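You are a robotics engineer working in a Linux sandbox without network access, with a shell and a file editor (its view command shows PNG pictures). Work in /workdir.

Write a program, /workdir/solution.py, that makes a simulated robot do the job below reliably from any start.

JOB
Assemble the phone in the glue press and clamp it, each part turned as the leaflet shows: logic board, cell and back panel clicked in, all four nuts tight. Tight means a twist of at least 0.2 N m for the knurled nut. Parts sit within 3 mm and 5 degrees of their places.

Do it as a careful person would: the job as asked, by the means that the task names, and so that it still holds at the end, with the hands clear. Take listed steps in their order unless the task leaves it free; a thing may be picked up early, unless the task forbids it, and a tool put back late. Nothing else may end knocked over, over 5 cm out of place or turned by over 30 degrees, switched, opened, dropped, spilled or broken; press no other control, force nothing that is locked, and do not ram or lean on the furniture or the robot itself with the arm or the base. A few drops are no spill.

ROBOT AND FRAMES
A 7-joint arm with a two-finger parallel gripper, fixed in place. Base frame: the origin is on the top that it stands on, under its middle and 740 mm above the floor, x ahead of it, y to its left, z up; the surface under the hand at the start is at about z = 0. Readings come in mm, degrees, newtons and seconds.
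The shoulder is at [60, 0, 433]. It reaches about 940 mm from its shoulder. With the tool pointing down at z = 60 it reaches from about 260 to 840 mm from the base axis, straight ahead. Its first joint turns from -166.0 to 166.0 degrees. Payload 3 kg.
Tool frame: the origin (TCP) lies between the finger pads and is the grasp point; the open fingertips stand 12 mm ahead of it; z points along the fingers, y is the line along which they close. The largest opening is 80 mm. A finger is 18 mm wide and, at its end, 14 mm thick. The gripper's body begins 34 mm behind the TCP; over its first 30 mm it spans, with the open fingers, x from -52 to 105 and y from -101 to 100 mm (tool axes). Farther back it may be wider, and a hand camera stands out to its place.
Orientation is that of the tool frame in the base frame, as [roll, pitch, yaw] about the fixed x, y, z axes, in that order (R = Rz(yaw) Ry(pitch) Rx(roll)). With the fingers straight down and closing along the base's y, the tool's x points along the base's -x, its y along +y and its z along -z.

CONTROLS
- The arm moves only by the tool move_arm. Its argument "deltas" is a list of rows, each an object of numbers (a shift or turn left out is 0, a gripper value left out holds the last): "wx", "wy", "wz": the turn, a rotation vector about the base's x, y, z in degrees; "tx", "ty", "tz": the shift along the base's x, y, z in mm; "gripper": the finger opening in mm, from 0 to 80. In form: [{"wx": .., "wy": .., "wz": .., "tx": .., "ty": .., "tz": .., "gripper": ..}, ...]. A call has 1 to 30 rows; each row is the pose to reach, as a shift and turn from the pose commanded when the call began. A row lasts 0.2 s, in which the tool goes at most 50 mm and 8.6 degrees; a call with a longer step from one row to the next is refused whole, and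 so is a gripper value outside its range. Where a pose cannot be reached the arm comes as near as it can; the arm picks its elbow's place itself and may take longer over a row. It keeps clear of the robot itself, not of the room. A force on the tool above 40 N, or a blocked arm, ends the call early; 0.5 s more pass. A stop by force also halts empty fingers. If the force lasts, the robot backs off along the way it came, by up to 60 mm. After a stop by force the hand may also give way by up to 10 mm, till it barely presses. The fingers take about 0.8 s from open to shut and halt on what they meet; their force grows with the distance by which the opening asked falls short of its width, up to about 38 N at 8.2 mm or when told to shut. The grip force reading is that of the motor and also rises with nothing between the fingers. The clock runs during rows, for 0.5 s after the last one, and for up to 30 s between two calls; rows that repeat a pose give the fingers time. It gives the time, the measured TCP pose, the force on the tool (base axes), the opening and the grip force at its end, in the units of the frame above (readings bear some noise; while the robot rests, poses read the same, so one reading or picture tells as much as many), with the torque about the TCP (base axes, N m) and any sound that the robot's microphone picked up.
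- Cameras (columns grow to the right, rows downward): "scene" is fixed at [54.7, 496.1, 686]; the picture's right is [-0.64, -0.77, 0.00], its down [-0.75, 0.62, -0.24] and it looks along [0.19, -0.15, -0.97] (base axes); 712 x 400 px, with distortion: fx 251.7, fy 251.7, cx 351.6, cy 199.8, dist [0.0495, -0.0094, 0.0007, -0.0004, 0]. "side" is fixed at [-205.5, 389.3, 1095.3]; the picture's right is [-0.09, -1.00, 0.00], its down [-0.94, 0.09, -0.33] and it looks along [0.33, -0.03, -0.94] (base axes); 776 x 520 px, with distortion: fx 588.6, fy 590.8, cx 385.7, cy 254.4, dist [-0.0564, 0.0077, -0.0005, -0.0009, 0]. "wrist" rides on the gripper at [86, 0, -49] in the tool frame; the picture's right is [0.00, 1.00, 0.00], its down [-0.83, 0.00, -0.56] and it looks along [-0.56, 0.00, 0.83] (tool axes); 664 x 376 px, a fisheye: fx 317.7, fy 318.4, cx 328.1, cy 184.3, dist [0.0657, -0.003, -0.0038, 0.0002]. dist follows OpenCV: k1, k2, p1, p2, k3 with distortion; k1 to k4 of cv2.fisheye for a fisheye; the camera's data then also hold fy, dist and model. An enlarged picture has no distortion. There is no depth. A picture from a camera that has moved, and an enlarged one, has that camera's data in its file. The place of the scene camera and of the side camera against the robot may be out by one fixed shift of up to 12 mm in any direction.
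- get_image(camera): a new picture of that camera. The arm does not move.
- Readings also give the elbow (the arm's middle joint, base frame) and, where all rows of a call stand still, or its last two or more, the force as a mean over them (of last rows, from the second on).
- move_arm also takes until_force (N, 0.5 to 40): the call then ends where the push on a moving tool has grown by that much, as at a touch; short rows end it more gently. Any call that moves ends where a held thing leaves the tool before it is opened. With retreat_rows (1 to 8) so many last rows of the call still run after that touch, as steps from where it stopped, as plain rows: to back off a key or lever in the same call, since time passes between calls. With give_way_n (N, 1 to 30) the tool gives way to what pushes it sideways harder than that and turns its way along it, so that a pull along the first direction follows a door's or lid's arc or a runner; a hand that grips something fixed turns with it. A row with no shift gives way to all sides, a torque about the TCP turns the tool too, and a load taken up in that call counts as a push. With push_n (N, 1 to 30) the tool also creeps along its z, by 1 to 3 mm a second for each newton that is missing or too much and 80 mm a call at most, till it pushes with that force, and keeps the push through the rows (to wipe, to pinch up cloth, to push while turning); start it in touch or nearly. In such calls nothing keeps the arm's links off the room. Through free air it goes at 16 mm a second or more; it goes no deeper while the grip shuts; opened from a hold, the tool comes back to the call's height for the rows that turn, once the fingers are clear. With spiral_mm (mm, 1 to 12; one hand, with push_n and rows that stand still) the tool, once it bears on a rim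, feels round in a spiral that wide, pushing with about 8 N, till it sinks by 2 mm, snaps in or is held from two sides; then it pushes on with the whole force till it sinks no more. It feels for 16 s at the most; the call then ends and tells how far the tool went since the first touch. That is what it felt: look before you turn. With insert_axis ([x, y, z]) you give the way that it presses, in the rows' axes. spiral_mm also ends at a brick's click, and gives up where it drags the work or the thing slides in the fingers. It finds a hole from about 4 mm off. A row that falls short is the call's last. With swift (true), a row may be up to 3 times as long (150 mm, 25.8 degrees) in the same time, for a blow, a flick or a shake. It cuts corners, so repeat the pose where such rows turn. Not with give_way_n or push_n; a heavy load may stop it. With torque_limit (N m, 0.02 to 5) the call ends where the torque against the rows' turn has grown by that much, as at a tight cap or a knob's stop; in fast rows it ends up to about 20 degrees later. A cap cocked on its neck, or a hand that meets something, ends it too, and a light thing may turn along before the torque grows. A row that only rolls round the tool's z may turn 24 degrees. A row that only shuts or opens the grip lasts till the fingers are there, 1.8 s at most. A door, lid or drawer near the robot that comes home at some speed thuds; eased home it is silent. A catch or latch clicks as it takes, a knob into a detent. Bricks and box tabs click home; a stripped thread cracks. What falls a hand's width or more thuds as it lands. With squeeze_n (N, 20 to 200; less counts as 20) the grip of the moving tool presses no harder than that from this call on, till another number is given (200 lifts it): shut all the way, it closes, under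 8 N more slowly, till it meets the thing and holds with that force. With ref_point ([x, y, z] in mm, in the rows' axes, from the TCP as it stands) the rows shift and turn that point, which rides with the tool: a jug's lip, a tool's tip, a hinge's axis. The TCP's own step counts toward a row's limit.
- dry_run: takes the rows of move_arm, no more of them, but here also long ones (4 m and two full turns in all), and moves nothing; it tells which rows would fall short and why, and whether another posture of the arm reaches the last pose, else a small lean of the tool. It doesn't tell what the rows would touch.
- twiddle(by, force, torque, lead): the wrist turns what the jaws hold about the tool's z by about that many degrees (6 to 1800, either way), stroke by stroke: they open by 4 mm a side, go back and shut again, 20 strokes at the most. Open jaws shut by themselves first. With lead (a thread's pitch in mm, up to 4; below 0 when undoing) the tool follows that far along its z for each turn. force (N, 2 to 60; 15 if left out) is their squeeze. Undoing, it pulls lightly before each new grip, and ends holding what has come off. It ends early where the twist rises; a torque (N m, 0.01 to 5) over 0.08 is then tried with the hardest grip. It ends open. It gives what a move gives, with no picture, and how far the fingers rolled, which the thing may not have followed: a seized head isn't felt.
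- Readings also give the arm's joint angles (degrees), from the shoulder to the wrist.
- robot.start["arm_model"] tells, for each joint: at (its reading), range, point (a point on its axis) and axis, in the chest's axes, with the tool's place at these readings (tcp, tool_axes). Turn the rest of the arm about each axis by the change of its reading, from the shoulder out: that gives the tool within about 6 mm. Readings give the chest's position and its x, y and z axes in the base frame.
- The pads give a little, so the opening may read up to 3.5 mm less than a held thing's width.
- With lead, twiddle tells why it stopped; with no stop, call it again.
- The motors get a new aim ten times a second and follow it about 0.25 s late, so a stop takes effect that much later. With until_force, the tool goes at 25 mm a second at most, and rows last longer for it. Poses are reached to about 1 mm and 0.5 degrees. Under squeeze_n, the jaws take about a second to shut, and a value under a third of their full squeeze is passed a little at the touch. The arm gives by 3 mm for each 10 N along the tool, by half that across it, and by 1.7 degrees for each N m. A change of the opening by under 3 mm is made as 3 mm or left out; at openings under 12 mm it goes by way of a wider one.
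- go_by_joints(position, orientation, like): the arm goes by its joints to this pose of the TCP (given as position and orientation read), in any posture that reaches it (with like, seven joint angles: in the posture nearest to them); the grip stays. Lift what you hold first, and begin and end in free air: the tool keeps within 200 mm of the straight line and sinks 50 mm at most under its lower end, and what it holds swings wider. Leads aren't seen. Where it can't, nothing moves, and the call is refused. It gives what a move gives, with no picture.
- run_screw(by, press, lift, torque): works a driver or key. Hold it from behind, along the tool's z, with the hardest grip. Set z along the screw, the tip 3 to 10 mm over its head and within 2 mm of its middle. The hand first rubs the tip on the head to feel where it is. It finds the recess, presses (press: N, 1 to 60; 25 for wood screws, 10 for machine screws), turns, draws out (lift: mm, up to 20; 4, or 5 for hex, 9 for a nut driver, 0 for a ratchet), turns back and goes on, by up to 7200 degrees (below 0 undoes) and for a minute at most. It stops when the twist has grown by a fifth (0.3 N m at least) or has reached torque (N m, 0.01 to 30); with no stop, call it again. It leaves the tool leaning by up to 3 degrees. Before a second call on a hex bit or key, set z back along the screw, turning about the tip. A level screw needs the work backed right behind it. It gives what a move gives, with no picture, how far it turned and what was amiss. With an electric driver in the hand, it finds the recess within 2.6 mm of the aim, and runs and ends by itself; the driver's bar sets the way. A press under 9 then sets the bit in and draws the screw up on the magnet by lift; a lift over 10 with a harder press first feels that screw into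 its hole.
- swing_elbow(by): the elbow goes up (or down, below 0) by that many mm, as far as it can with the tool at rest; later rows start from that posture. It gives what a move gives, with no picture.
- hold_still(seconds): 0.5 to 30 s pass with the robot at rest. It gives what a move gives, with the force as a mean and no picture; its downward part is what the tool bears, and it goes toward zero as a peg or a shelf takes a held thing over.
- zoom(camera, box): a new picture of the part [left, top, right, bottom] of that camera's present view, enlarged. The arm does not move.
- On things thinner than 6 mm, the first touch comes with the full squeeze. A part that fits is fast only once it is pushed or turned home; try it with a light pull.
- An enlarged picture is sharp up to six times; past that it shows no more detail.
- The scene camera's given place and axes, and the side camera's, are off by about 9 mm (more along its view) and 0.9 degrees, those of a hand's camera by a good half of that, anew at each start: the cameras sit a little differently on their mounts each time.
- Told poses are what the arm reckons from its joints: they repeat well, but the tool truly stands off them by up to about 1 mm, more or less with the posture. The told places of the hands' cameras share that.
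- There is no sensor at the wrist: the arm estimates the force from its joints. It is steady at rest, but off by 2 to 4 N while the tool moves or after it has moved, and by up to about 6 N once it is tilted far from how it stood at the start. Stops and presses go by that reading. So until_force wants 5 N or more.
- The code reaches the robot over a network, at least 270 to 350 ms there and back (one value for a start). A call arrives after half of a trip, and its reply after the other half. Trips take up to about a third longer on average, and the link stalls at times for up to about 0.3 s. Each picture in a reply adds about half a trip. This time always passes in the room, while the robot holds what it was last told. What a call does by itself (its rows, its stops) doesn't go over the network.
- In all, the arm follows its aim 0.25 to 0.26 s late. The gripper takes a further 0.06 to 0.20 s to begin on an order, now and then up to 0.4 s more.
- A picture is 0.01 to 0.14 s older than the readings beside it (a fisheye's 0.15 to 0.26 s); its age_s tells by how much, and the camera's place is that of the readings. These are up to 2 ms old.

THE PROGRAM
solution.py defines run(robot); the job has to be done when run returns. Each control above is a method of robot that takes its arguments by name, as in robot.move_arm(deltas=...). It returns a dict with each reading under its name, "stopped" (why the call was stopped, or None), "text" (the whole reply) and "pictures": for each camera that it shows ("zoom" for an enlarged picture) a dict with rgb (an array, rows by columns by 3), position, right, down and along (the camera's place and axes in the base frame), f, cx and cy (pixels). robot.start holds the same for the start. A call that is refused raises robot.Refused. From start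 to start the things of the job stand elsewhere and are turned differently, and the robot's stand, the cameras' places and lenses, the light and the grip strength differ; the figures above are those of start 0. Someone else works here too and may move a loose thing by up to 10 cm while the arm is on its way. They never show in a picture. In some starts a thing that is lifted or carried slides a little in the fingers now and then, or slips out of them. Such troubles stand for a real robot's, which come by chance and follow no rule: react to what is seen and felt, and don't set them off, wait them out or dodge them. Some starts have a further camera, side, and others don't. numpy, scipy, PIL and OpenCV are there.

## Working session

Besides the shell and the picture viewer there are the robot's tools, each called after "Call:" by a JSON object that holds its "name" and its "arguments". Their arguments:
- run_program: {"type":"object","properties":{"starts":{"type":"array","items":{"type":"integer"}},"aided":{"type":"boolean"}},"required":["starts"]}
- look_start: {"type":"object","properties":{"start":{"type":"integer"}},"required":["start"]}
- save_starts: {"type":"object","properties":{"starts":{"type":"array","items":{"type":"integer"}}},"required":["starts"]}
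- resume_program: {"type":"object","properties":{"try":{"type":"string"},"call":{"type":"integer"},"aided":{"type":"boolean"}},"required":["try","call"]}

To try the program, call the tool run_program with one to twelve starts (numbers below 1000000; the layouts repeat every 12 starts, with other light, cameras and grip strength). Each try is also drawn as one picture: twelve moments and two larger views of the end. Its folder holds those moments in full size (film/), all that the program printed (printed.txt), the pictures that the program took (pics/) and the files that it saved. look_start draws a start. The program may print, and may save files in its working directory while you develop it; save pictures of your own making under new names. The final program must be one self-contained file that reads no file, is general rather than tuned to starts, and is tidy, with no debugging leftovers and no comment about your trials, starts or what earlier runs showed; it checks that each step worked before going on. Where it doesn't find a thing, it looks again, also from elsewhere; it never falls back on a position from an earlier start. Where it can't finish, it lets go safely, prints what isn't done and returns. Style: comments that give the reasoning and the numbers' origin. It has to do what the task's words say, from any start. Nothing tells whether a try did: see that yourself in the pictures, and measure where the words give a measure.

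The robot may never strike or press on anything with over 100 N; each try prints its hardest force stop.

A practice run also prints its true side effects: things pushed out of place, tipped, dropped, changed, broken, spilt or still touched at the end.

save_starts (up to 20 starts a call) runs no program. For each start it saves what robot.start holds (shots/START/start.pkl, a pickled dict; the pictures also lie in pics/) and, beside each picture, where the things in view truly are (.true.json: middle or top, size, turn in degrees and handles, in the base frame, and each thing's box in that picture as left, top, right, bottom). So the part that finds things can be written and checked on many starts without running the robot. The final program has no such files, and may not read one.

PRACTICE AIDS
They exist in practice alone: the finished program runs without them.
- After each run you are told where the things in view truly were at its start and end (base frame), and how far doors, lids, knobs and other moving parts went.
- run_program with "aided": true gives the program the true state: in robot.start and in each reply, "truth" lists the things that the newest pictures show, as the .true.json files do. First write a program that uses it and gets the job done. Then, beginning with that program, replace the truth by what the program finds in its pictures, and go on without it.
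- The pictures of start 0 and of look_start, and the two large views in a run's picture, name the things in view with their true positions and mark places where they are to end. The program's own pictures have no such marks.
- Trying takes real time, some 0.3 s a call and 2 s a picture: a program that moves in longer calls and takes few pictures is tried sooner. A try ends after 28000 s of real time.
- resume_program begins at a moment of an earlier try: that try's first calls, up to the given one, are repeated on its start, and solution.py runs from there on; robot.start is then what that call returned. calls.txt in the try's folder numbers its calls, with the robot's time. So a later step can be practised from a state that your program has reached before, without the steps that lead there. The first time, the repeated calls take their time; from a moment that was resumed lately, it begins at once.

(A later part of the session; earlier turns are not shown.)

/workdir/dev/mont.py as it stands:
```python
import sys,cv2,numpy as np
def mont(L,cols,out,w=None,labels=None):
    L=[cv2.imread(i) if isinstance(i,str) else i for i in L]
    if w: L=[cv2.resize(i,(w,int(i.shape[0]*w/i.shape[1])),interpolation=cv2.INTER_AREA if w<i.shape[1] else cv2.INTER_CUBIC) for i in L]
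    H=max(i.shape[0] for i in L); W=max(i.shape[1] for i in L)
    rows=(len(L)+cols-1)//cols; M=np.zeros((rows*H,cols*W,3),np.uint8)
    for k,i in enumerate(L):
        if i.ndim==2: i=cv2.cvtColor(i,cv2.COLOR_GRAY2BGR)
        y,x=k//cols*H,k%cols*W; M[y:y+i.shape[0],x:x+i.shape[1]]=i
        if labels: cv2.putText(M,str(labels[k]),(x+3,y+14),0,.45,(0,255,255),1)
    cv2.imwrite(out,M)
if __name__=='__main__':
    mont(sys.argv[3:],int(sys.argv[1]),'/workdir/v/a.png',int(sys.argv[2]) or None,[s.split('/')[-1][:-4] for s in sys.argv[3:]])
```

View /workdir/v/a.png

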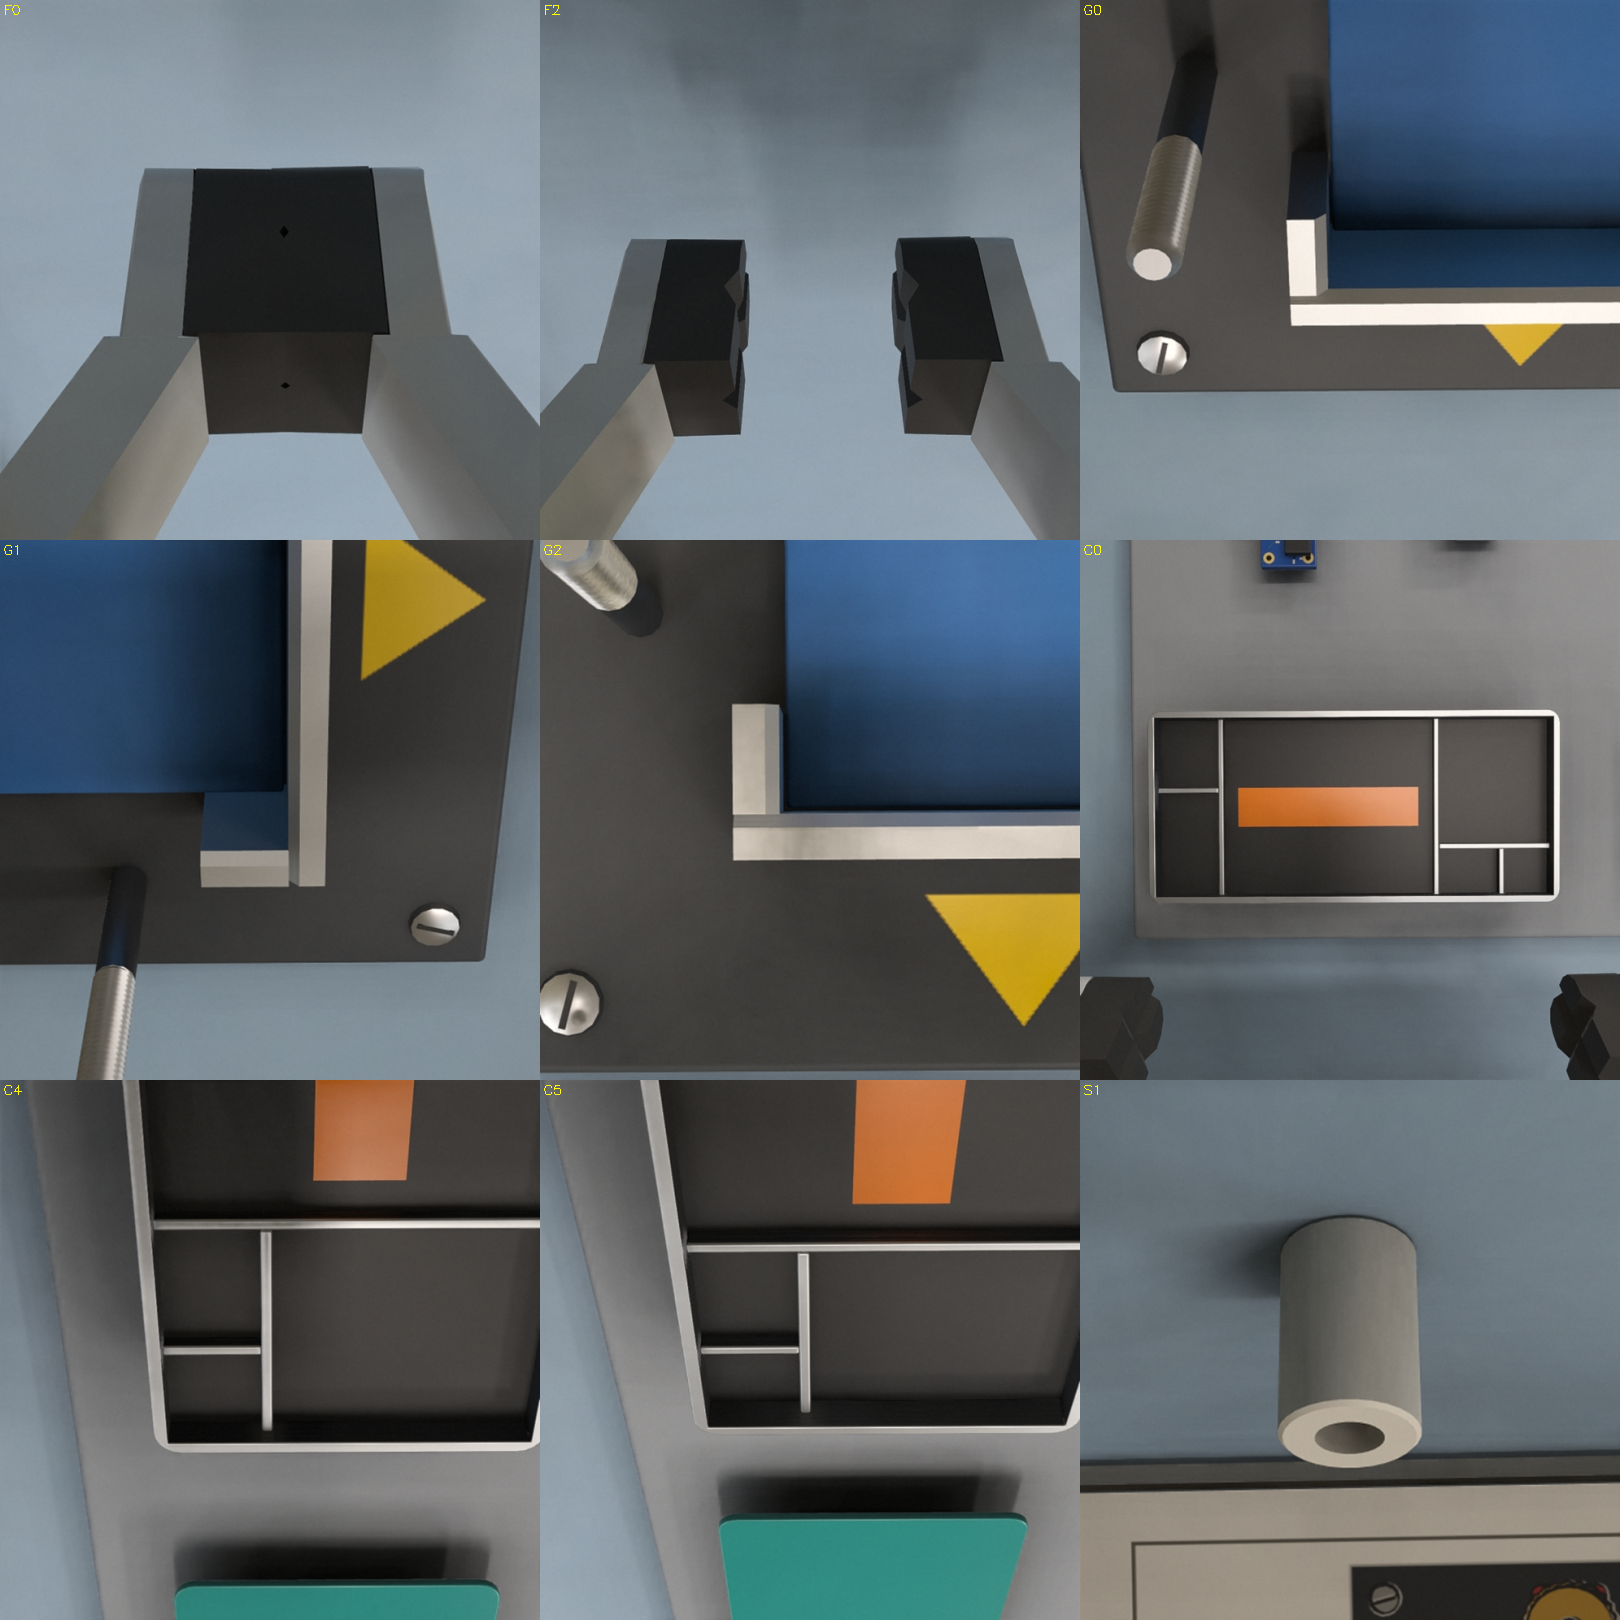

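```bash
mkdir -p /workdir/src; cd /workdir
cat > src/a_geom.py <<'E'
import cv2
import numpy as np
from scipy.optimize import least_squares
from scipy.spatial.transform import Rotation

# ----------------------------------------------------------------------------
# Poses are 4 x 4 matrices; lengths are in mm and angles in degrees.
# ----------------------------------------------------------------------------

UP = np.array([0.0, 0.0, 1.0])


def pose(x=0.0, y=0.0, z=0.0, yaw=0.0):
    c, s = np.cos(np.radians(yaw)), np.sin(np.radians(yaw))
    return np.array([[c, -s, 0, x], [s, c, 0, y], [0, 0, 1, z], [0, 0, 0, 1.0]])


def twist(shift=(0, 0, 0), turn=(0, 0, 0)):
    """The pose made of a shift and a rotation vector."""
    m = np.eye(4)
    m[:3, :3] = cv2.Rodrigues(np.radians(np.asarray(turn, float)))[0]
    m[:3, 3] = shift
    return m


def inv(m):
    out = np.eye(4)
    out[:3, :3] = m[:3, :3].T
    out[:3, 3] = -m[:3, :3].T @ m[:3, 3]
    return out


def apply(m, points):
    return np.asarray(points, float) @ m[:3, :3].T + m[:3, 3]


def turn_between(a, b):
    """The rotation vector, in base axes, that turns pose a into pose b."""
    return Rotation.from_matrix(b[:3, :3] @ a[:3, :3].T).as_rotvec(degrees=True)


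def shifted(m, shift):
    out = m.copy()
    out[:3, 3] += shift
    return out


def yaw_of(m):
    return float(np.degrees(np.arctan2(m[1, 0] - m[0, 1], m[0, 0] + m[1, 1])))


def tilt_of(m):
    return float(np.degrees(np.arccos(np.clip(m[2, 2], -1, 1))))


def wrap(angle, period=360.0):
    return (angle + period / 2) % period - period / 2


def unit(v):
    return v / np.maximum(np.linalg.norm(v, axis=-1, keepdims=True), 1e-9)


def norm(v):
    return float(np.linalg.norm(v))
E
cat > src/b_shape.py <<'E'
# ----------------------------------------------------------------------------
# Shapes: what a thing's edges are, and which of them an eye can see.
# ----------------------------------------------------------------------------


def rect(sx, sy, x=0.0, y=0.0, r=0.0):
    """A rectangle's outline, counter-clockwise, with corners rounded by r."""
    arc = np.radians([0, 30, 60, 90] if r else [0])
    return np.array([(x + i * (sx / 2 - r) + r * np.cos(a + k * np.pi / 2),
                      y + j * (sy / 2 - r) + r * np.sin(a + k * np.pi / 2))
                     for k, (i, j) in enumerate([(1, 1), (-1, 1), (-1, -1), (1, -1)]) for a in arc])


def circle(d, x=0.0, y=0.0, n=24):
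    a = np.arange(n) * 2 * np.pi / n
    r = d / 2 * (1 + (np.pi / n) ** 2 / 3)      # the polygon then has the circle's mean radius
    return np.c_[x + r * np.cos(a), y + r * np.sin(a)]


def at_height(outline, z):
    return np.c_[outline, np.full(len(outline), float(z))]


class Shape:
    """Upright convex prisms, and lines drawn on their faces."""

    def __init__(self):
        self.edges = []     # start, end, the two faces' normals, 1 if seen only as an outline
        self.solids = []    # planes (normal, offset) that bound each prism

    def line(self, outline, z, closed=True, facing=1.0):
        p = at_height(np.asarray(outline, float), z)
        for a, b in zip(p, np.roll(p, -1, 0) if closed else p[1:]):
            self.edges.append(np.r_[a, b, UP * facing, UP * facing, 0])
        return self

    def prism(self, outline, z0, z1, show="top side foot"):
        low, high = at_height(outline, z0), at_height(outline, z1)
        along = np.roll(low, -1, 0) - low
        out = unit(np.cross(along, UP))
        for k in range(len(low)):
            j = (k + 1) % len(low)
            if "top" in show:
                self.edges.append(np.r_[high[k], high[j], UP, out[k], 0])
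            if "foot" in show:
                self.edges.append(np.r_[low[k], low[j], -UP, out[k], 0])
            if "side" in show:
                self.edges.append(np.r_[low[k], high[k], out[k - 1], out[k], len(low) > 4])
        self.solids.append(np.vstack([np.c_[out, (out * low).sum(1)], [0, 0, 1, z1], [0, 0, -1, -z0]]))
        return self

    def add(self, other, place=np.eye(4), edges=True):
        """Take in another shape, either whole or only as something that hides."""
        for s in other.solids:
            n = s[:, :3] @ place[:3, :3].T
            self.solids.append(np.c_[n, s[:, 3] + n @ place[:3, 3]])
        if edges:
            e, turn = np.array(other.edges), place[:3, :3].T
            self.edges += list(np.c_[apply(place, e[:, :3]), apply(place, e[:, 3:6]),
                                     e[:, 6:9] @ turn, e[:, 9:12] @ turn, e[:, 12]])
        return self

    def hides(self, points, eye):
        hidden = np.zeros(len(points), bool)
        for s in self.solids:
            # Clip each line of sight by the solid, shrunk so that an edge does not hide itself.
            depth = points @ s[:, :3].T - s[:, 3] + 0.05
            rate = (eye - points) @ s[:, :3].T
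            t = -depth / np.where(np.abs(rate) < 1e-9, 1e-9, rate)
            hidden |= np.where(rate < 0, t, 0).max(1).clip(0) < np.where(rate >= 0, t, 1).min(1).clip(None, 1)
        return hidden

    def pick(self, eye, step):
        """Spots on the edges that the eye sees, as edge numbers and fractions of their lengths."""
        e = np.array(self.edges)
        to_eye = eye - (e[:, :3] + e[:, 3:6]) / 2
        first, second = (to_eye * e[:, 6:9]).sum(1) > 0, (to_eye * e[:, 9:12]).sum(1) > 0
        length = np.linalg.norm(e[:, 3:6] - e[:, :3], axis=1) * np.where(e[:, 12], first ^ second, first | second)
        ends = np.cumsum(length)
        spots = np.arange(step / 2, ends[-1], step)
        k = np.searchsorted(ends, spots)
        part = 1 - (ends[k] - spots) / length[k]
        keep = ~self.hides(self.spots(k, part)[0], eye)
        return k[keep], part[keep]

    def spots(self, k, part):
        e = np.array(self.edges)[k]
        along = e[:, 3:6] - e[:, :3]
        return e[:, :3] + along * part[:, None], unit(along)

    def seen(self, eye, step):
        """Points and directions of the visible edges."""
        return self.spots(*self.pick(eye, step))


# ----------------------------------------------------------------------------
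# Pictures, and fitting shapes to their edges.
# ----------------------------------------------------------------------------


def sample(image, uv):
    """The picture's values at any array of pixel places."""
    flat = uv.reshape(-1, 2).astype(np.float32)
    rows = -(-len(flat) // 1024) or 1           # cv2.remap takes under 32768 places a side
    grid = np.zeros((rows * 1024, 2), np.float32)
    grid[:len(flat)] = flat
    got = cv2.remap(image, grid.reshape(rows, 1024, 2), None, cv2.INTER_LINEAR, borderMode=cv2.BORDER_REPLICATE)
    return got.reshape(rows * 1024, -1)[:len(flat)].reshape(uv.shape[:-1] + image.shape[2:])


class View:
    """A picture with its camera. `fix` corrects the camera's told place, in its own axes."""

    def __init__(self, picture, fix=np.eye(4)):
        self.rgb = np.asarray(picture["rgb"])
        self.told = np.eye(4)
        axes = np.c_[picture["right"], picture["down"], picture["along"]]
        self.told[:3, :3] = Rotation.from_matrix(axes).as_matrix()
        self.told[:3, 3] = picture["position"]
        self.camera = self.told @ fix
        self.f = np.array([picture["f"], picture.get("fy", picture["f"])])
        self.centre = np.array([picture["cx"], picture["cy"]])
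        self.model, self.dist = picture.get("model"), picture.get("dist")
        self.size = np.array(self.rgb.shape[1::-1])
        self._tones = {}

    @property
    def eye(self):
        return self.camera[:3, 3]

    def project(self, points, camera=None):
        c = apply(inv(self.camera if camera is None else camera), points)
        xy = c[..., :2] / np.maximum(c[..., 2:], 1e-3)
        r = np.linalg.norm(xy, axis=-1, keepdims=True) + 1e-9
        if self.model == "fisheye":
            t, k = np.arctan(r), self.dist
            xy = xy / r * t * (1 + k[0] * t ** 2 + k[1] * t ** 4 + k[2] * t ** 6 + k[3] * t ** 8)
        elif self.model:
            k1, k2, p1, p2, k3 = self.dist
            r2, x, y = np.minimum(r, 2.2) ** 2, xy[..., :1], xy[..., 1:]    # the series folds back far out
            xy = xy * (1 + k1 * r2 + k2 * r2 ** 2 + k3 * r2 ** 3) + (r < 2.2) * np.concatenate(
                [2 * p1 * x * y + p2 * (r2 + 2 * x * x), p1 * (r2 + 2 * y * y) + 2 * p2 * x * y], -1)
        return xy * self.f + self.centre

    def inside(self, uv, margin=2):
        return ((uv >= margin) & (uv <= self.size - 1 - margin)).all(-1)

    def scale(self, point):
        """Pixels to a millimetre at that point."""
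        return self.f[0] / norm(point - self.eye)

    def tones(self, blur):
        """Log colours: in them an edge is as strong in shade as in light."""
        if blur not in self._tones:
            smooth = cv2.GaussianBlur(self.rgb.astype(np.float32), (0, 0), blur)
            self._tones[blur] = np.log(smooth + 40)
        return self._tones[blur]

    def normals(self, points, directions):
        uv = self.project(points)
        along = unit(self.project(points + 0.2 * directions) - uv)
        return uv, np.stack([-along[..., 1], along[..., 0]], -1)

    def find_edges(self, points, directions, reach):
        """For each edge point, the likeliest edge within `reach` pixels across it: place, normal, weight."""
        uv, n = self.normals(points, directions)
        blur = 0.8 if reach < 5 else 1.4
        steps = np.arange(-np.ceil(reach) - 1, np.ceil(reach) + 1.1, 0.5)
        side = np.stack([n[:, 1], -n[:, 0]], -1)
        lanes = sum(sample(self.tones(blur), (uv + k * side)[:, None] + steps[:, None] * n[:, None])
                    for k in (-1.5, 0, 1.5)) / 3
        slope = np.linalg.norm(lanes[:, 2:] - lanes[:, :-2], axis=2) * blur
        left, mid, right = slope[:, :-2], slope[:, 1:-1], slope[:, 2:]
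        # Of the clear peaks, prefer the near one: a thin part shows two edges side by side.
        worth = mid / (mid + 0.03) * ((mid >= left) & (mid > right)) / (1 + (steps[2:-2] / reach) ** 2 * 1.5)
        rows, k = np.arange(len(uv)), worth.argmax(1)
        a, b, c = left[rows, k], mid[rows, k], right[rows, k]
        offset = steps[2:-2][k] + 0.25 * (a - c) / np.minimum(a - 2 * b + c, -1e-9)
        weight = (b / (b + 0.03)) ** 2 * (worth[rows, k] > 0) * self.inside(uv, reach + 2)
        return uv + n * np.where(weight > 0, offset, 0)[:, None], n, weight
E
cat > dev/meas.py <<'E'
import sys,pickle,glob
sys.path.insert(0,'/workdir/dev')
exec(open('/workdir/src/a_geom.py').read()); exec(open('/workdir/src/b_shape.py').read())
from mont import mont
np.set_printoptions(precision=2,suppress=True,linewidth=150)
def load(f): return pickle.load(open(glob.glob(f)[0],'rb'))
def draw(v,P,col=(0,255,0),im=None):
    im=v.rgb[:,:,::-1].copy() if im is None else im
    for u in v.project(P):
        if v.inside(u): im[int(round(u[1])),int(round(u[0]))]=col
    return im
def measure(views,make,par,free,place,fix,fitfix=False,reaches=(10,6,4,3,2.5,2.5),step=1.0,pfree=(0,1,3),perview=0):
    par=dict(par); place=np.array(place,float); fix=np.array(fix,float); pfree=list(pfree); pv=np.zeros((len(views),3))
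    def unpack(x):
        p=dict(par); p.update(zip(free,x[:len(free)])); pl=place.copy(); n=len(free); pl[pfree]=x[n:n+len(pfree)]; n+=len(pfree)
        fx=x[n:n+6] if fitfix else fix; n+=6*fitfix
        return p,pl,fx,(x[n:].reshape(-1,3) if perview else pv)
    for reach in reaches:
        sh=make(**par); T=pose(*place); obs=[]
        for v,d in zip(views,pv):
            v.camera=shifted(v.told,d)@twist(fix[:3],fix[3:]); k,fr=sh.pick(apply(inv(T),v.eye),step); P,D=sh.spots(k,fr)
            uv,n,w=v.find_edges(apply(T,P),D@T[:3,:3].T,reach); m=w>0.05; obs.append((k[m],fr[m],uv[m],n[m],np.sqrt(w[m])))
        def res(x):
            p,pl,fx,pv=unpack(x); s=make(**p); T=pose(*pl); r=[]
            for v,d,(k,fr,uv,n,w) in zip(views,pv,obs):
                r.append(((v.project(apply(T,s.spots(k,fr)[0]),shifted(v.told,d)@twist(fx[:3],fx[3:]))-uv)*n).sum(1)*w)
            if perview: r+= [pv.ravel()/perview*.3]*10
            return np.concatenate(r)
        x0=np.r_[[par[k] for k in free],place[pfree],fix if fitfix else [],pv.ravel() if perview else []]
        s=least_squares(res,x0,loss='cauchy',f_scale=reach/5,max_nfev=8,diff_step=None,x_scale='jac'); par,place,fix,pv=unpack(s.x)
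    print('med res',np.median(np.abs(s.fun)).round(3),'place',place,'fix',fix); print({k:round(float(par[k]),2) for k in free})
    if perview: print(pv.tolist() if 0 else ' '.join(str(d) for d in pv))
    sh=make(**par); T=pose(*place); ims=[]
    for v,d in zip(views,pv):
        v.camera=shifted(v.told,d)@twist(fix[:3],fix[3:]); ims.append(draw(v,apply(T,sh.seen(apply(inv(T),v.eye),.4)[0])))
    return par,place,fix,ims
E
cat > dev/m2.py <<'E'
exec(open('/workdir/dev/meas.py').read())
def press(bx,by,bz,px,py,pz,wx,wy,wz,wi,gx,gi,sx,sy,sz,sd,st,sm,a0,a1,ay,hx,hy,hd,hz,cz,ci,cg,sc):
    s=Shape().prism(rect(2*bx,2*by),0,bz,'top')
    s.prism(rect(2*px,2*py),bz,pz,'top')
    s.line([(-a0,-ay),(-a0,ay),(-a1,0)],bz)
    for i in(1,-1):
        s.prism(rect(wx-wi,2*wy,i*(wx+wi)/2),bz,wz,'top')
        s.prism(rect(wx-ci,2*wy,i*(wx+ci)/2),bz,cz,'').line([(i*ci,-cg),(i*ci,cg)],cz,False)
        for j in(1,-1):
            s.prism(rect(ci-gx,wy-gi,i*(ci+gx)/2,j*(wy+gi)/2),bz,wz,'').line([(i*ci,j*wy),(i*gx,j*wy),(i*gx,j*gi),(i*ci,j*gi)],wz,False)
            s.prism(rect(ci-gx,wy-cg,i*(ci+gx)/2,j*(wy+cg)/2),bz,cz,'').line([(i*ci,j*cg),(i*gx,j*cg)],cz,False)
            s.prism(circle(sd,i*sx,j*sy),sm,sz-sc,'side foot').line(circle(st,i*sx,j*sy),sz)
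            s.line(circle(hd,i*hx,j*hy),hz)
    return s
par=dict(bx=94.3,by=64.4,bz=10,px=62,py=29,pz=12,wx=67.3,wy=34.5,wz=29,wi=64,gx=50.3,gi=31,sx=38,sy=47,sz=57,sd=6,st=4,sm=34,a0=72,a1=89,ay=10,hx=85.7,hy=55.8,hd=8,hz=11,cz=26,ci=62.5,cg=29.5,sc=1.5)
if __name__=='__main__':
    V=[View(load(f'runs/005*/P{i}.pkl')) for i in range(9)]
    G=[View(load(f'runs/005*/G{i}.pkl')) for i in range(3)]
    pl=[443,117,0,-135]; fix=np.zeros(6)
    def simple(**p):
        s=Shape().prism(rect(2*p['bx'],2*p['by']),0,p['bz'],'top').prism(rect(2*p['px'],2*p['py']),p['bz'],p['pz'],'top'); return s
    par,pl,fix,ims=measure(V,press,par,[],pl,fix,True,(25,20,15,10,8),step=3)
    free=[k for k in par if k not in('sc',)]
    par,pl,fix,ims=measure(V,press,par,free,pl,fix,True,(6,4,3),step=2)
    par,pl,fix,ims=measure(V+G,press,par,free,pl,fix,True,(4,3,2.5,2),step=2,perview=0.3)
    pickle.dump((par,pl,fix),open('dev/press.pkl','wb'))
    mont([ims[i] for i in (5,9,10,11)],2,'v/a.png')
E
time python3 dev/m2.py
```

```text
med res 0.526 place [ 445.6   119.2     0.   -135.09] fix [-0.08 -0.91  7.44 -0.5  -0.29  0.46]
{}
med res 0.25 place [ 445.62  119.23    0.   -135.1 ] fix [-0.06 -0.51  6.09 -0.5  -0.29  0.48]
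{'bx': 94.64, 'by': 64.72, 'bz': 10.82, 'px': 62.08, 'py': 29.0, 'pz': 13.92, 'wx': 67.68, 'wy': 34.71, 'wz': 29.24, 'wi': 63.87, 'gx': 50.26, 'gi': 30.84, 'sx': 37.97, 'sy': 46.97, 'sz': 57.56, 'sd': 6.01, 'st': 4.1, 'sm': 34.59, 'a0': 72.39, 'a1': 89.46, 'ay': 12.59, 'hx': 85.96, 'hy': 56.01, 'hd': 7.64, 'hz': 12.34, 'cz': 27.37, 'ci': 62.44, 'cg': 29.43}
med res 0.156 place [ 445.64  119.15    0.   -135.06] fix [-0.51 -0.99  5.7  -0.63 -0.19  0.47]
{'bx': 94.77, 'by': 64.75, 'bz': 11.0, 'px': 62.11, 'py': 29.03, 'pz': 14.14, 'wx': 67.78, 'wy': 34.71, 'wz': 29.39, 'wi': 64.02, 'gx': 50.37, 'gi': 30.94, 'sx': 38.08, 'sy': 47.06, 'sz': 57.63, 'sd': 6.04, 'st': 4.07, 'sm': 34.71, 'a0': 72.58, 'a1': 89.96, 'ay': 12.37, 'hx': 86.09, 'hy': 56.06, 'hd': 7.65, 'hz': 12.55, 'cz': 27.76, 'ci': 62.44, 'cg': 29.42}
[-0.1  -0.15  0.05] [-0.1  -0.1   0.16] [-0.06 -0.17 -0.35] [ 0.03  0.01 -0.26] [ 0.06  0.18 -0.09] [ 0.02 -0.05  0.32] [-0.04  0.13  0.01] [-0.2   0.13 -0.05] [ 0.02 -0.58 -0.12] [ 0.29 -0.04 -0.03] [0.03 0.38 0.21] [0.11 0.05 0.11]
real	0m43.987s
user	0m52.249s
sys	0m0.427s
```

View /workdir/v/a.png

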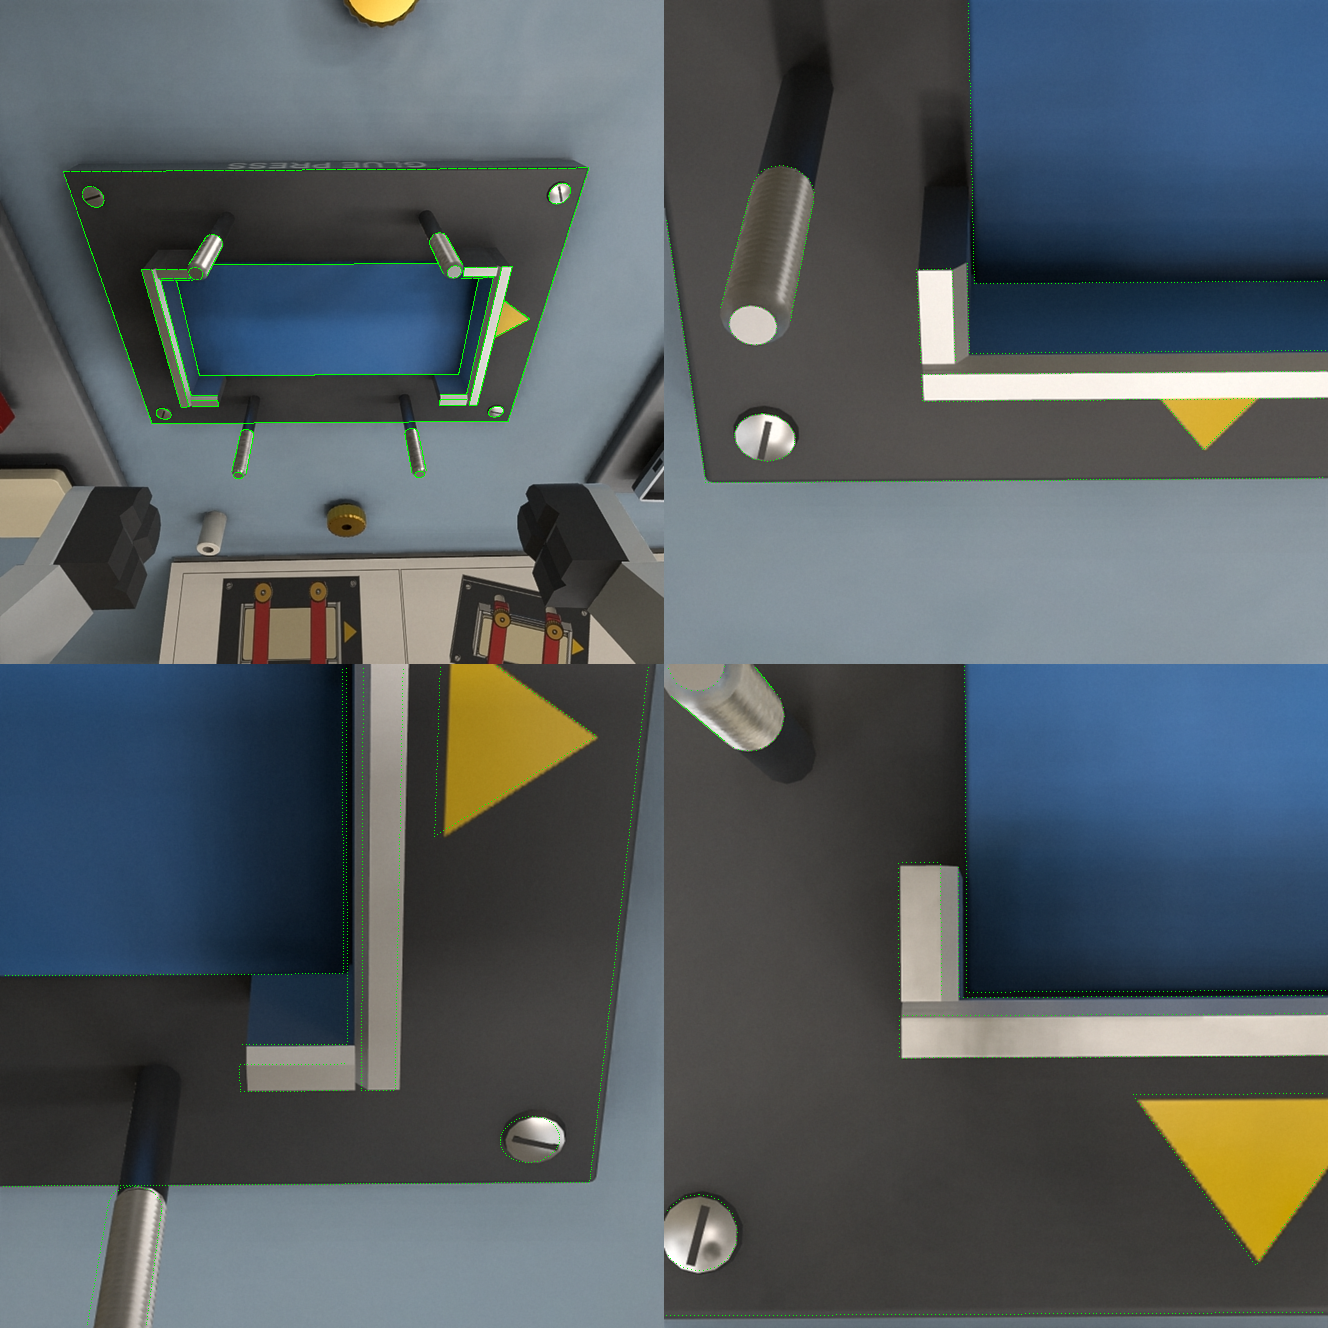

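```bash
cd /workdir; cat > dev/m3.py <<'E'
exec(open('/workdir/dev/meas.py').read())
_,_,fix=pickle.load(open('dev/press.pkl','rb'))
def chassis(ox,oy,ix,iy,h,r,rz,rw,x1,x2,x3,y1,y2,s0,s1,sy,fz,ic):
    s=Shape().prism(rect(2*ox,2*oy,r=r),0,fz,'foot')
    s.line(rect(2*ox,2*oy,r=r),h).line(rect(2*ix,2*iy),h)
    for i in(1,-1):
        s.prism(rect(ox-ix,2*iy,i*(ox+ix)/2),fz,h,'').prism(rect(2*ix,oy-iy,0,i*(oy+iy)/2),fz,h,'')
    for a in (rect(rw,2*iy,x1),rect(rw,2*iy,x2),rect(x1+ix,rw,(x1-ix)/2,y1),rect(ix-x2,rw,(x2+ix)/2,y2),rect(rw,iy-y1,x3,(iy+y1)/2)): s.prism(a,fz,rz,'top')
    s.line(rect(s1-s0,2*sy,(s0+s1)/2),fz)
    return s
par=dict(ox=62,oy=29,ix=60.3,iy=27.3,h=8,r=3,rz=5.5,rw=1.2,x1=-25.3,x2=41,x3=-45,y1=12,y2=-5,s0=-20,s1=36,sy=6,fz=2.4,ic=0)
V=[View(load(f'runs/006*/C{i}.pkl')) for i in range(6)]
pl=[682,224,15,-138]
par,pl,_,ims=measure(V[:4],chassis,par,[],pl,fix,False,(20,12,8,6),step=2,pfree=(0,1,2,3))
free=[k for k in par if k not in('h','ic')]
par,pl,_,ims=measure(V,chassis,par,free,pl,fix,False,(7,6,5,4,3,2.5,2),step=1.5,pfree=(0,1,2,3),perview=.4)
mont([ims[i] for i in (0,2,4,5)],2,'v/a.png')
E
time python3 dev/m3.py
```

```text
med res 0.799 place [ 681.41  224.15   14.86 -138.13] fix [-0.51 -0.99  5.7  -0.63 -0.19  0.47]
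{}
med res 0.162 place [ 681.26  224.05   14.91 -138.11] fix [-0.51 -0.99  5.7  -0.63 -0.19  0.47]
{'ox': 62.2, 'oy': 29.06, 'ix': 60.24, 'iy': 27.04, 'r': 3.84, 'rz': 5.26, 'rw': 1.56, 'x1': -25.33, 'x2': 40.99, 'x3': -45.42, 'y1': 12.27, 'y2': -5.24, 's0': -20.2, 's1': 36.35, 'sy': 6.14, 'fz': 3.02}
[ 0.04 -0.44 -0.04] [-0.23 -0.04  0.01] [-0.35  0.23  0.3 ] [ 0.01  0.24 -0.05] [ 0.2   0.03 -0.2 ] [ 0.28 -0.13  0.02]
real	0m9.242s
user	0m12.304s
sys	0m0.204s
```

View /workdir/v/a.png

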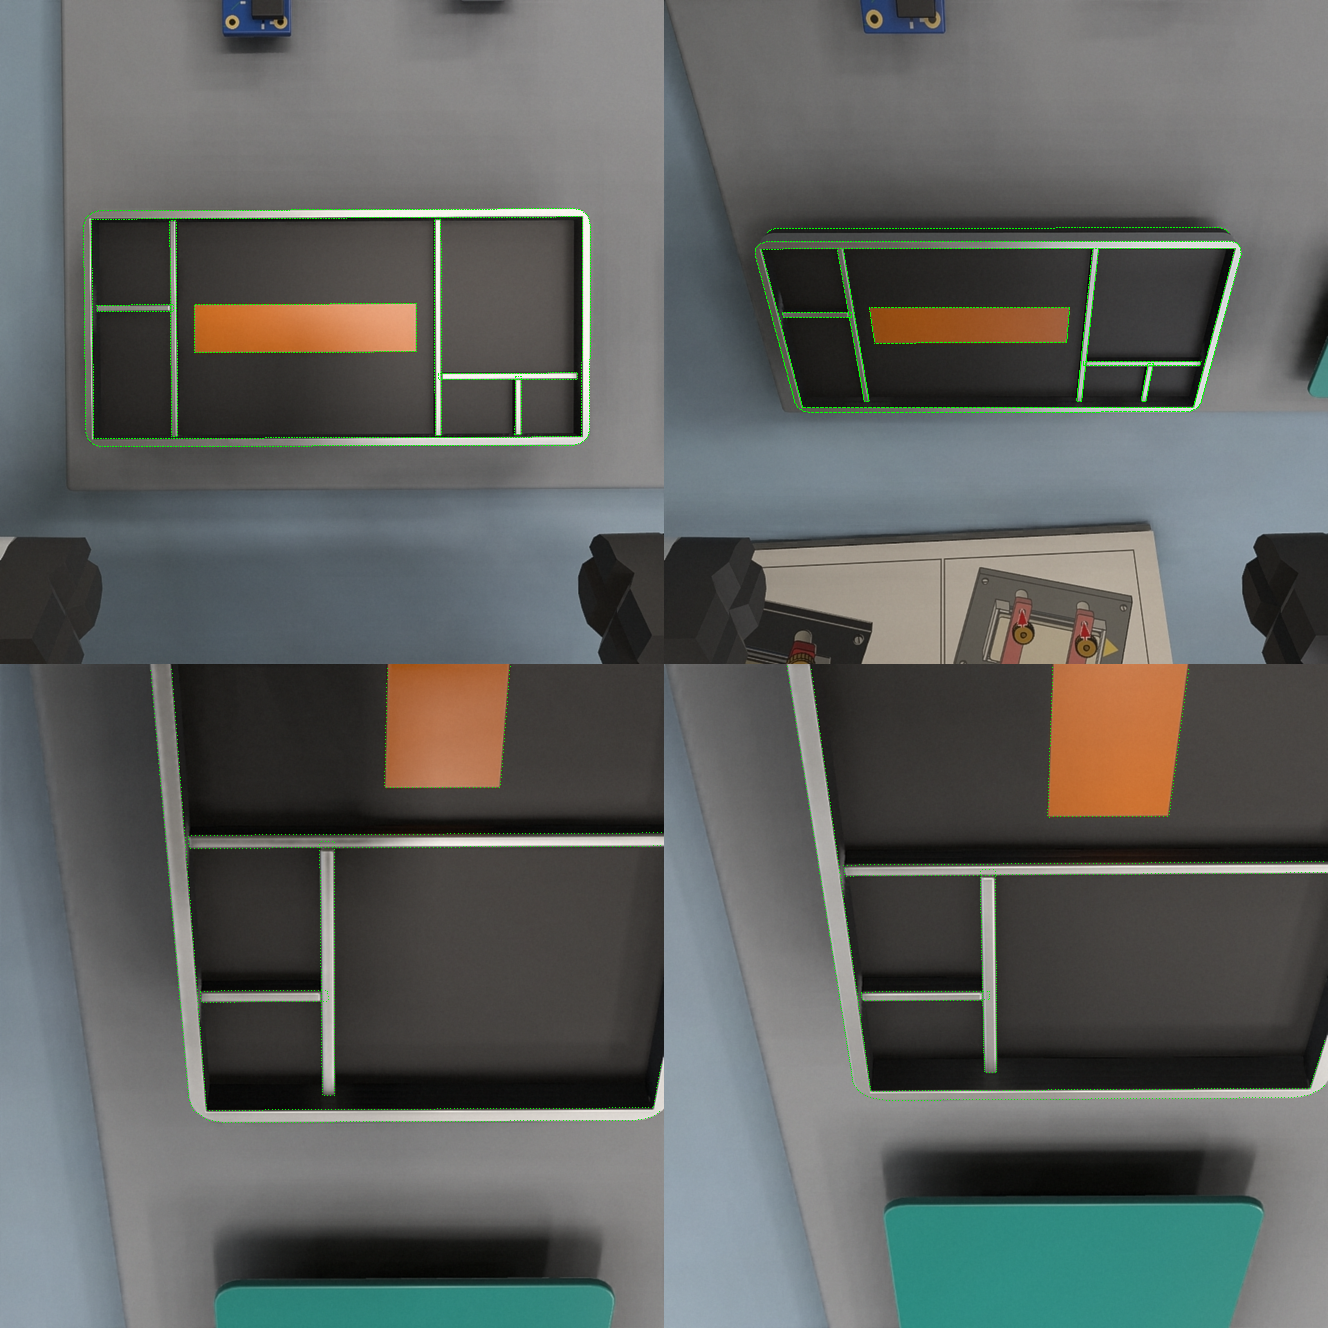

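```bash
cd /workdir; cat > dev/m4.py <<'E'
exec(open('/workdir/dev/meas.py').read())
_,_,fix=pickle.load(open('dev/press.pkl','rb'))
def camera(sx,sy,h,d,h2,d2): return Shape().prism(rect(sx,sy),0,h).prism(circle(d),h,h2,'top side foot').line(circle(d2),h2)
def buzzer(sx,sy,h,a,b): return Shape().prism(rect(sx,sy),0,h).line(rect(a,b),h+.1)
def speaker(sx,sy,h,a,b): return Shape().prism(rect(sx,sy),0,h).line(rect(a,b,r=a/2-.01),h)
def board(sx,sy,h,ax,ay,aw,al,ah,bx,by,bw,bl,bh,hx,hy,hd):
    s=Shape().prism(rect(sx,sy),0,h).prism(rect(aw,al,ax,ay),h,ah).prism(rect(bw,bl,bx,by),h,bh)
    for i in(1,-1):
        for j in(1,-1): s.line(circle(hd,i*hx,j*hy,12),h)
    return s
def cell(sx,sy,h,t): return Shape().prism(rect(sx,sy),0,h).line([(t,-sy/2),(t,sy/2)],h,False)
def panel(sx,sy,h,r,cx,cy,d,d2): return Shape().prism(rect(sx,sy,r=r),0,h).line(circle(d,cx,cy),h).line(circle(d2,cx,cy),h)
def plate(sx,sy,h,r,m): return Shape().prism(rect(sx,sy,r=r),0,m,'foot').prism(rect(sx,sy,r=r),m,h)
def bar(sx,sy,h,r,y,d): return Shape().prism(rect(sx,sy,r=r),0,h).line(circle(d,0,y),h).line(circle(d,0,-y),h)
def sleeve(d,h,b,t): return Shape().prism(circle(d),0,h-.5,'side foot').line(circle(b),h).line(circle(t),h)
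def nut(d,h,b,t,bd,bh): return Shape().prism(circle(bd),0,bh,'side foot').prism(circle(d),bh,h-1,'side foot').line(circle(b),h).line(circle(t),h)
J=[('rcamera',camera,dict(sx=12.8,sy=12.8,h=3.6,d=10,h2=4.8,d2=5.5),[611,363,14.9,-138]),
('bmotor',buzzer,dict(sx=17.3,sy=12.8,h=4,a=10,b=8),[567,323,14.9,-138]),
('rspeaker',speaker,dict(sx=17.2,sy=19.8,h=4.6,a=10,b=14),[648,322,14.9,-138]),
('pboard',board,dict(sx=17.2,sy=30.3,h=1.6,ax=-3,ay=7,aw=8,al=10,ah=4,bx=3,by=-10,bw=7,bl=8,bh=3.5,hx=6,hy=12.5,hd=3.4),[607,278,14.9,-138]),
('lboard',board,dict(sx=32.8,sy=37.3,h=1.6,ax=-7.5,ay=-3.5,aw=15,al=24,ah=4,bx=9,by=6,bw=9,bl=20,bh=4,hx=14,hy=16,hd=3.4),[667,406,14.9,-138]),
('pcell',cell,dict(sx=63.4,sy=52.8,h=4.6,t=-25),[729,448,14.9,-138]),
('bpanel',panel,dict(sx=124,sy=58,h=2,r=4,cx=-53,cy=20,d=12,d2=9),[801,331,14.9,-138]),
('Q',plate,dict(sx=123,sy=57,h=10,r=4,m=4),[383,-114,14.9,-135]),
('B',bar,dict(sx=20,sy=118,h=10,r=3,y=47,d=7.5),[324,2,14.9,-135]),
('S',sleeve,dict(d=15,h=23,b=7.4,t=14),[509,-56,-1.1,0]),
('N',nut,dict(d=25.5,h=13,b=6.6,t=23,bd=15,bh=4),[374,216,-1.1,0])]
out=[]
for n,f,par,pl in J:
    V=[View(load(f'runs/006*/{n}{i}.pkl')) for i in range(2)]; print(n)
    import io,contextlib
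    with contextlib.redirect_stdout(io.StringIO()):
        par,pl,_,ims=measure(V,f,par,[],pl,fix,False,(20,14,10,8),step=.5,pfree=(0,1,2),perview=.4)
    par,pl,_,ims=measure(V,f,par,list(par),pl,fix,False,(14,10,8,6,5,4,3),step=.5,pfree=(0,1,2) if n in 'SN' else (0,1,2,3),perview=.2)
    out+=[ims[0]]+([ims[1]] if n=='N' else [])
mont(out,4,'v/a.png',420)
E
time python3 dev/m4.py | cut -c1-330
```

```text
rcamera
med res 0.292 place [ 610.46  361.82   15.4  -138.22] fix [-0.51 -0.99  5.7  -0.63 -0.19  0.47]
{'sx': 12.3, 'sy': 12.9, 'h': 3.64, 'd': 9.92, 'h2': 4.85, 'd2': 5.42}
[-0.02  0.05 -0.02] [ 0.02 -0.05  0.02]
bmotor
med res 0.218 place [ 566.    321.92   15.03 -138.12] fix [-0.51 -0.99  5.7  -0.63 -0.19  0.47]
{'sx': 16.82, 'sy': 12.7, 'h': 4.35, 'a': 10.14, 'b': 8.05}
[-0.05  0.03  0.02] [ 0.05 -0.03 -0.02]
rspeaker
med res 0.244 place [ 647.31  321.17   15.21 -138.15] fix [-0.51 -0.99  5.7  -0.63 -0.19  0.47]
{'sx': 16.86, 'sy': 19.9, 'h': 4.52, 'a': 10.46, 'b': 14.26}
[ 0.06  0.16 -0.18] [-0.06 -0.16  0.18]
pboard
med res 0.232 place [ 606.19  277.47   15.41 -138.18] fix [-0.51 -0.99  5.7  -0.63 -0.19  0.47]
{'sx': 16.87, 'sy': 30.26, 'h': 2.12, 'ax': -3.05, 'ay': 6.97, 'aw': 7.69, 'al': 9.98, 'ah': 4.21, 'bx': 3.47, 'by': -10.09, 'bw': 6.96, 'bl': 7.95, 'bh': 3.81, 'hx': 6.12, 'hy': 12.41, 'hd': 3.49}
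[ 0.09  0.05 -0.11] [-0.09 -0.05  0.11]
lboard
med res 0.245 place [ 666.51  405.36   14.73 -138.15] fix [-0.51 -0.99  5.7  -0.63 -0.19  0.47]
{'sx': 32.69, 'sy': 37.29, 'h': 2.11, 'ax': -7.22, 'ay': -4.06, 'aw': 15.25, 'al': 24.11, 'ah': 3.98, 'bx': 9.65, 'by': 6.0, 'bw': 8.59, 'bl': 19.93, 'bh': 4.35, 'hx': 14.02, 'hy': 15.97, 'hd': 3.54}
[-0.09 -0.05  0.12] [ 0.09  0.05 -0.12]
pcell
med res 0.21 place [ 729.31  448.66   14.39 -138.22] fix [-0.51 -0.99  5.7  -0.63 -0.19  0.47]
{'sx': 63.83, 'sy': 52.83, 'h': 4.4, 't': -25.43}
[-0.23 -0.11  0.48] [ 0.23  0.11 -0.48]
bpanel
med res 0.115 place [ 800.54  331.07   14.86 -138.09] fix [-0.51 -0.99  5.7  -0.63 -0.19  0.47]
{'sx': 124.2, 'sy': 57.63, 'h': 1.46, 'r': 3.55, 'cx': -53.54, 'cy': 20.14, 'd': 13.11, 'd2': 9.52}
[-0.22  0.1   0.06] [ 0.22 -0.1  -0.06]
Q
med res 0.135 place [ 382.49 -113.97   16.19 -135.08] fix [-0.51 -0.99  5.7  -0.63 -0.19  0.47]
{'sx': 122.95, 'sy': 57.17, 'h': 9.29, 'r': 3.98, 'm': 2.88}
[-0.04  0.04  0.05] [ 0.04 -0.04 -0.05]
B
med res 0.162 place [ 323.16    1.66   17.07 -135.07] fix [-0.51 -0.99  5.7  -0.63 -0.19  0.47]
{'sx': 19.59, 'sy': 117.57, 'h': 9.18, 'r': 2.8, 'y': 46.79, 'd': 7.13}
[0.06 0.15 0.05] [-0.06 -0.15 -0.05]
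S
med res 0.167 place [508.59 -56.57  -0.41   0.  ] fix [-0.51 -0.99  5.7  -0.63 -0.19  0.47]
{'d': 14.98, 'h': 23.04, 'b': 7.22, 't': 14.0}
[-0.07 -0.09 -0.01] [0.07 0.09 0.01]
N
med res 0.234 place [372.84 215.1    0.63   0.  ] fix [-0.51 -0.99  5.7  -0.63 -0.19  0.47]
{'d': 25.55, 'h': 12.83, 'b': 6.51, 't': 22.85, 'bd': 14.15, 'bh': 4.96}
[ 0.06 -0.08 -0.03] [-0.06  0.08  0.03]
real	0m20.011s
user	0m31.932s
sys	0m0.182s
```

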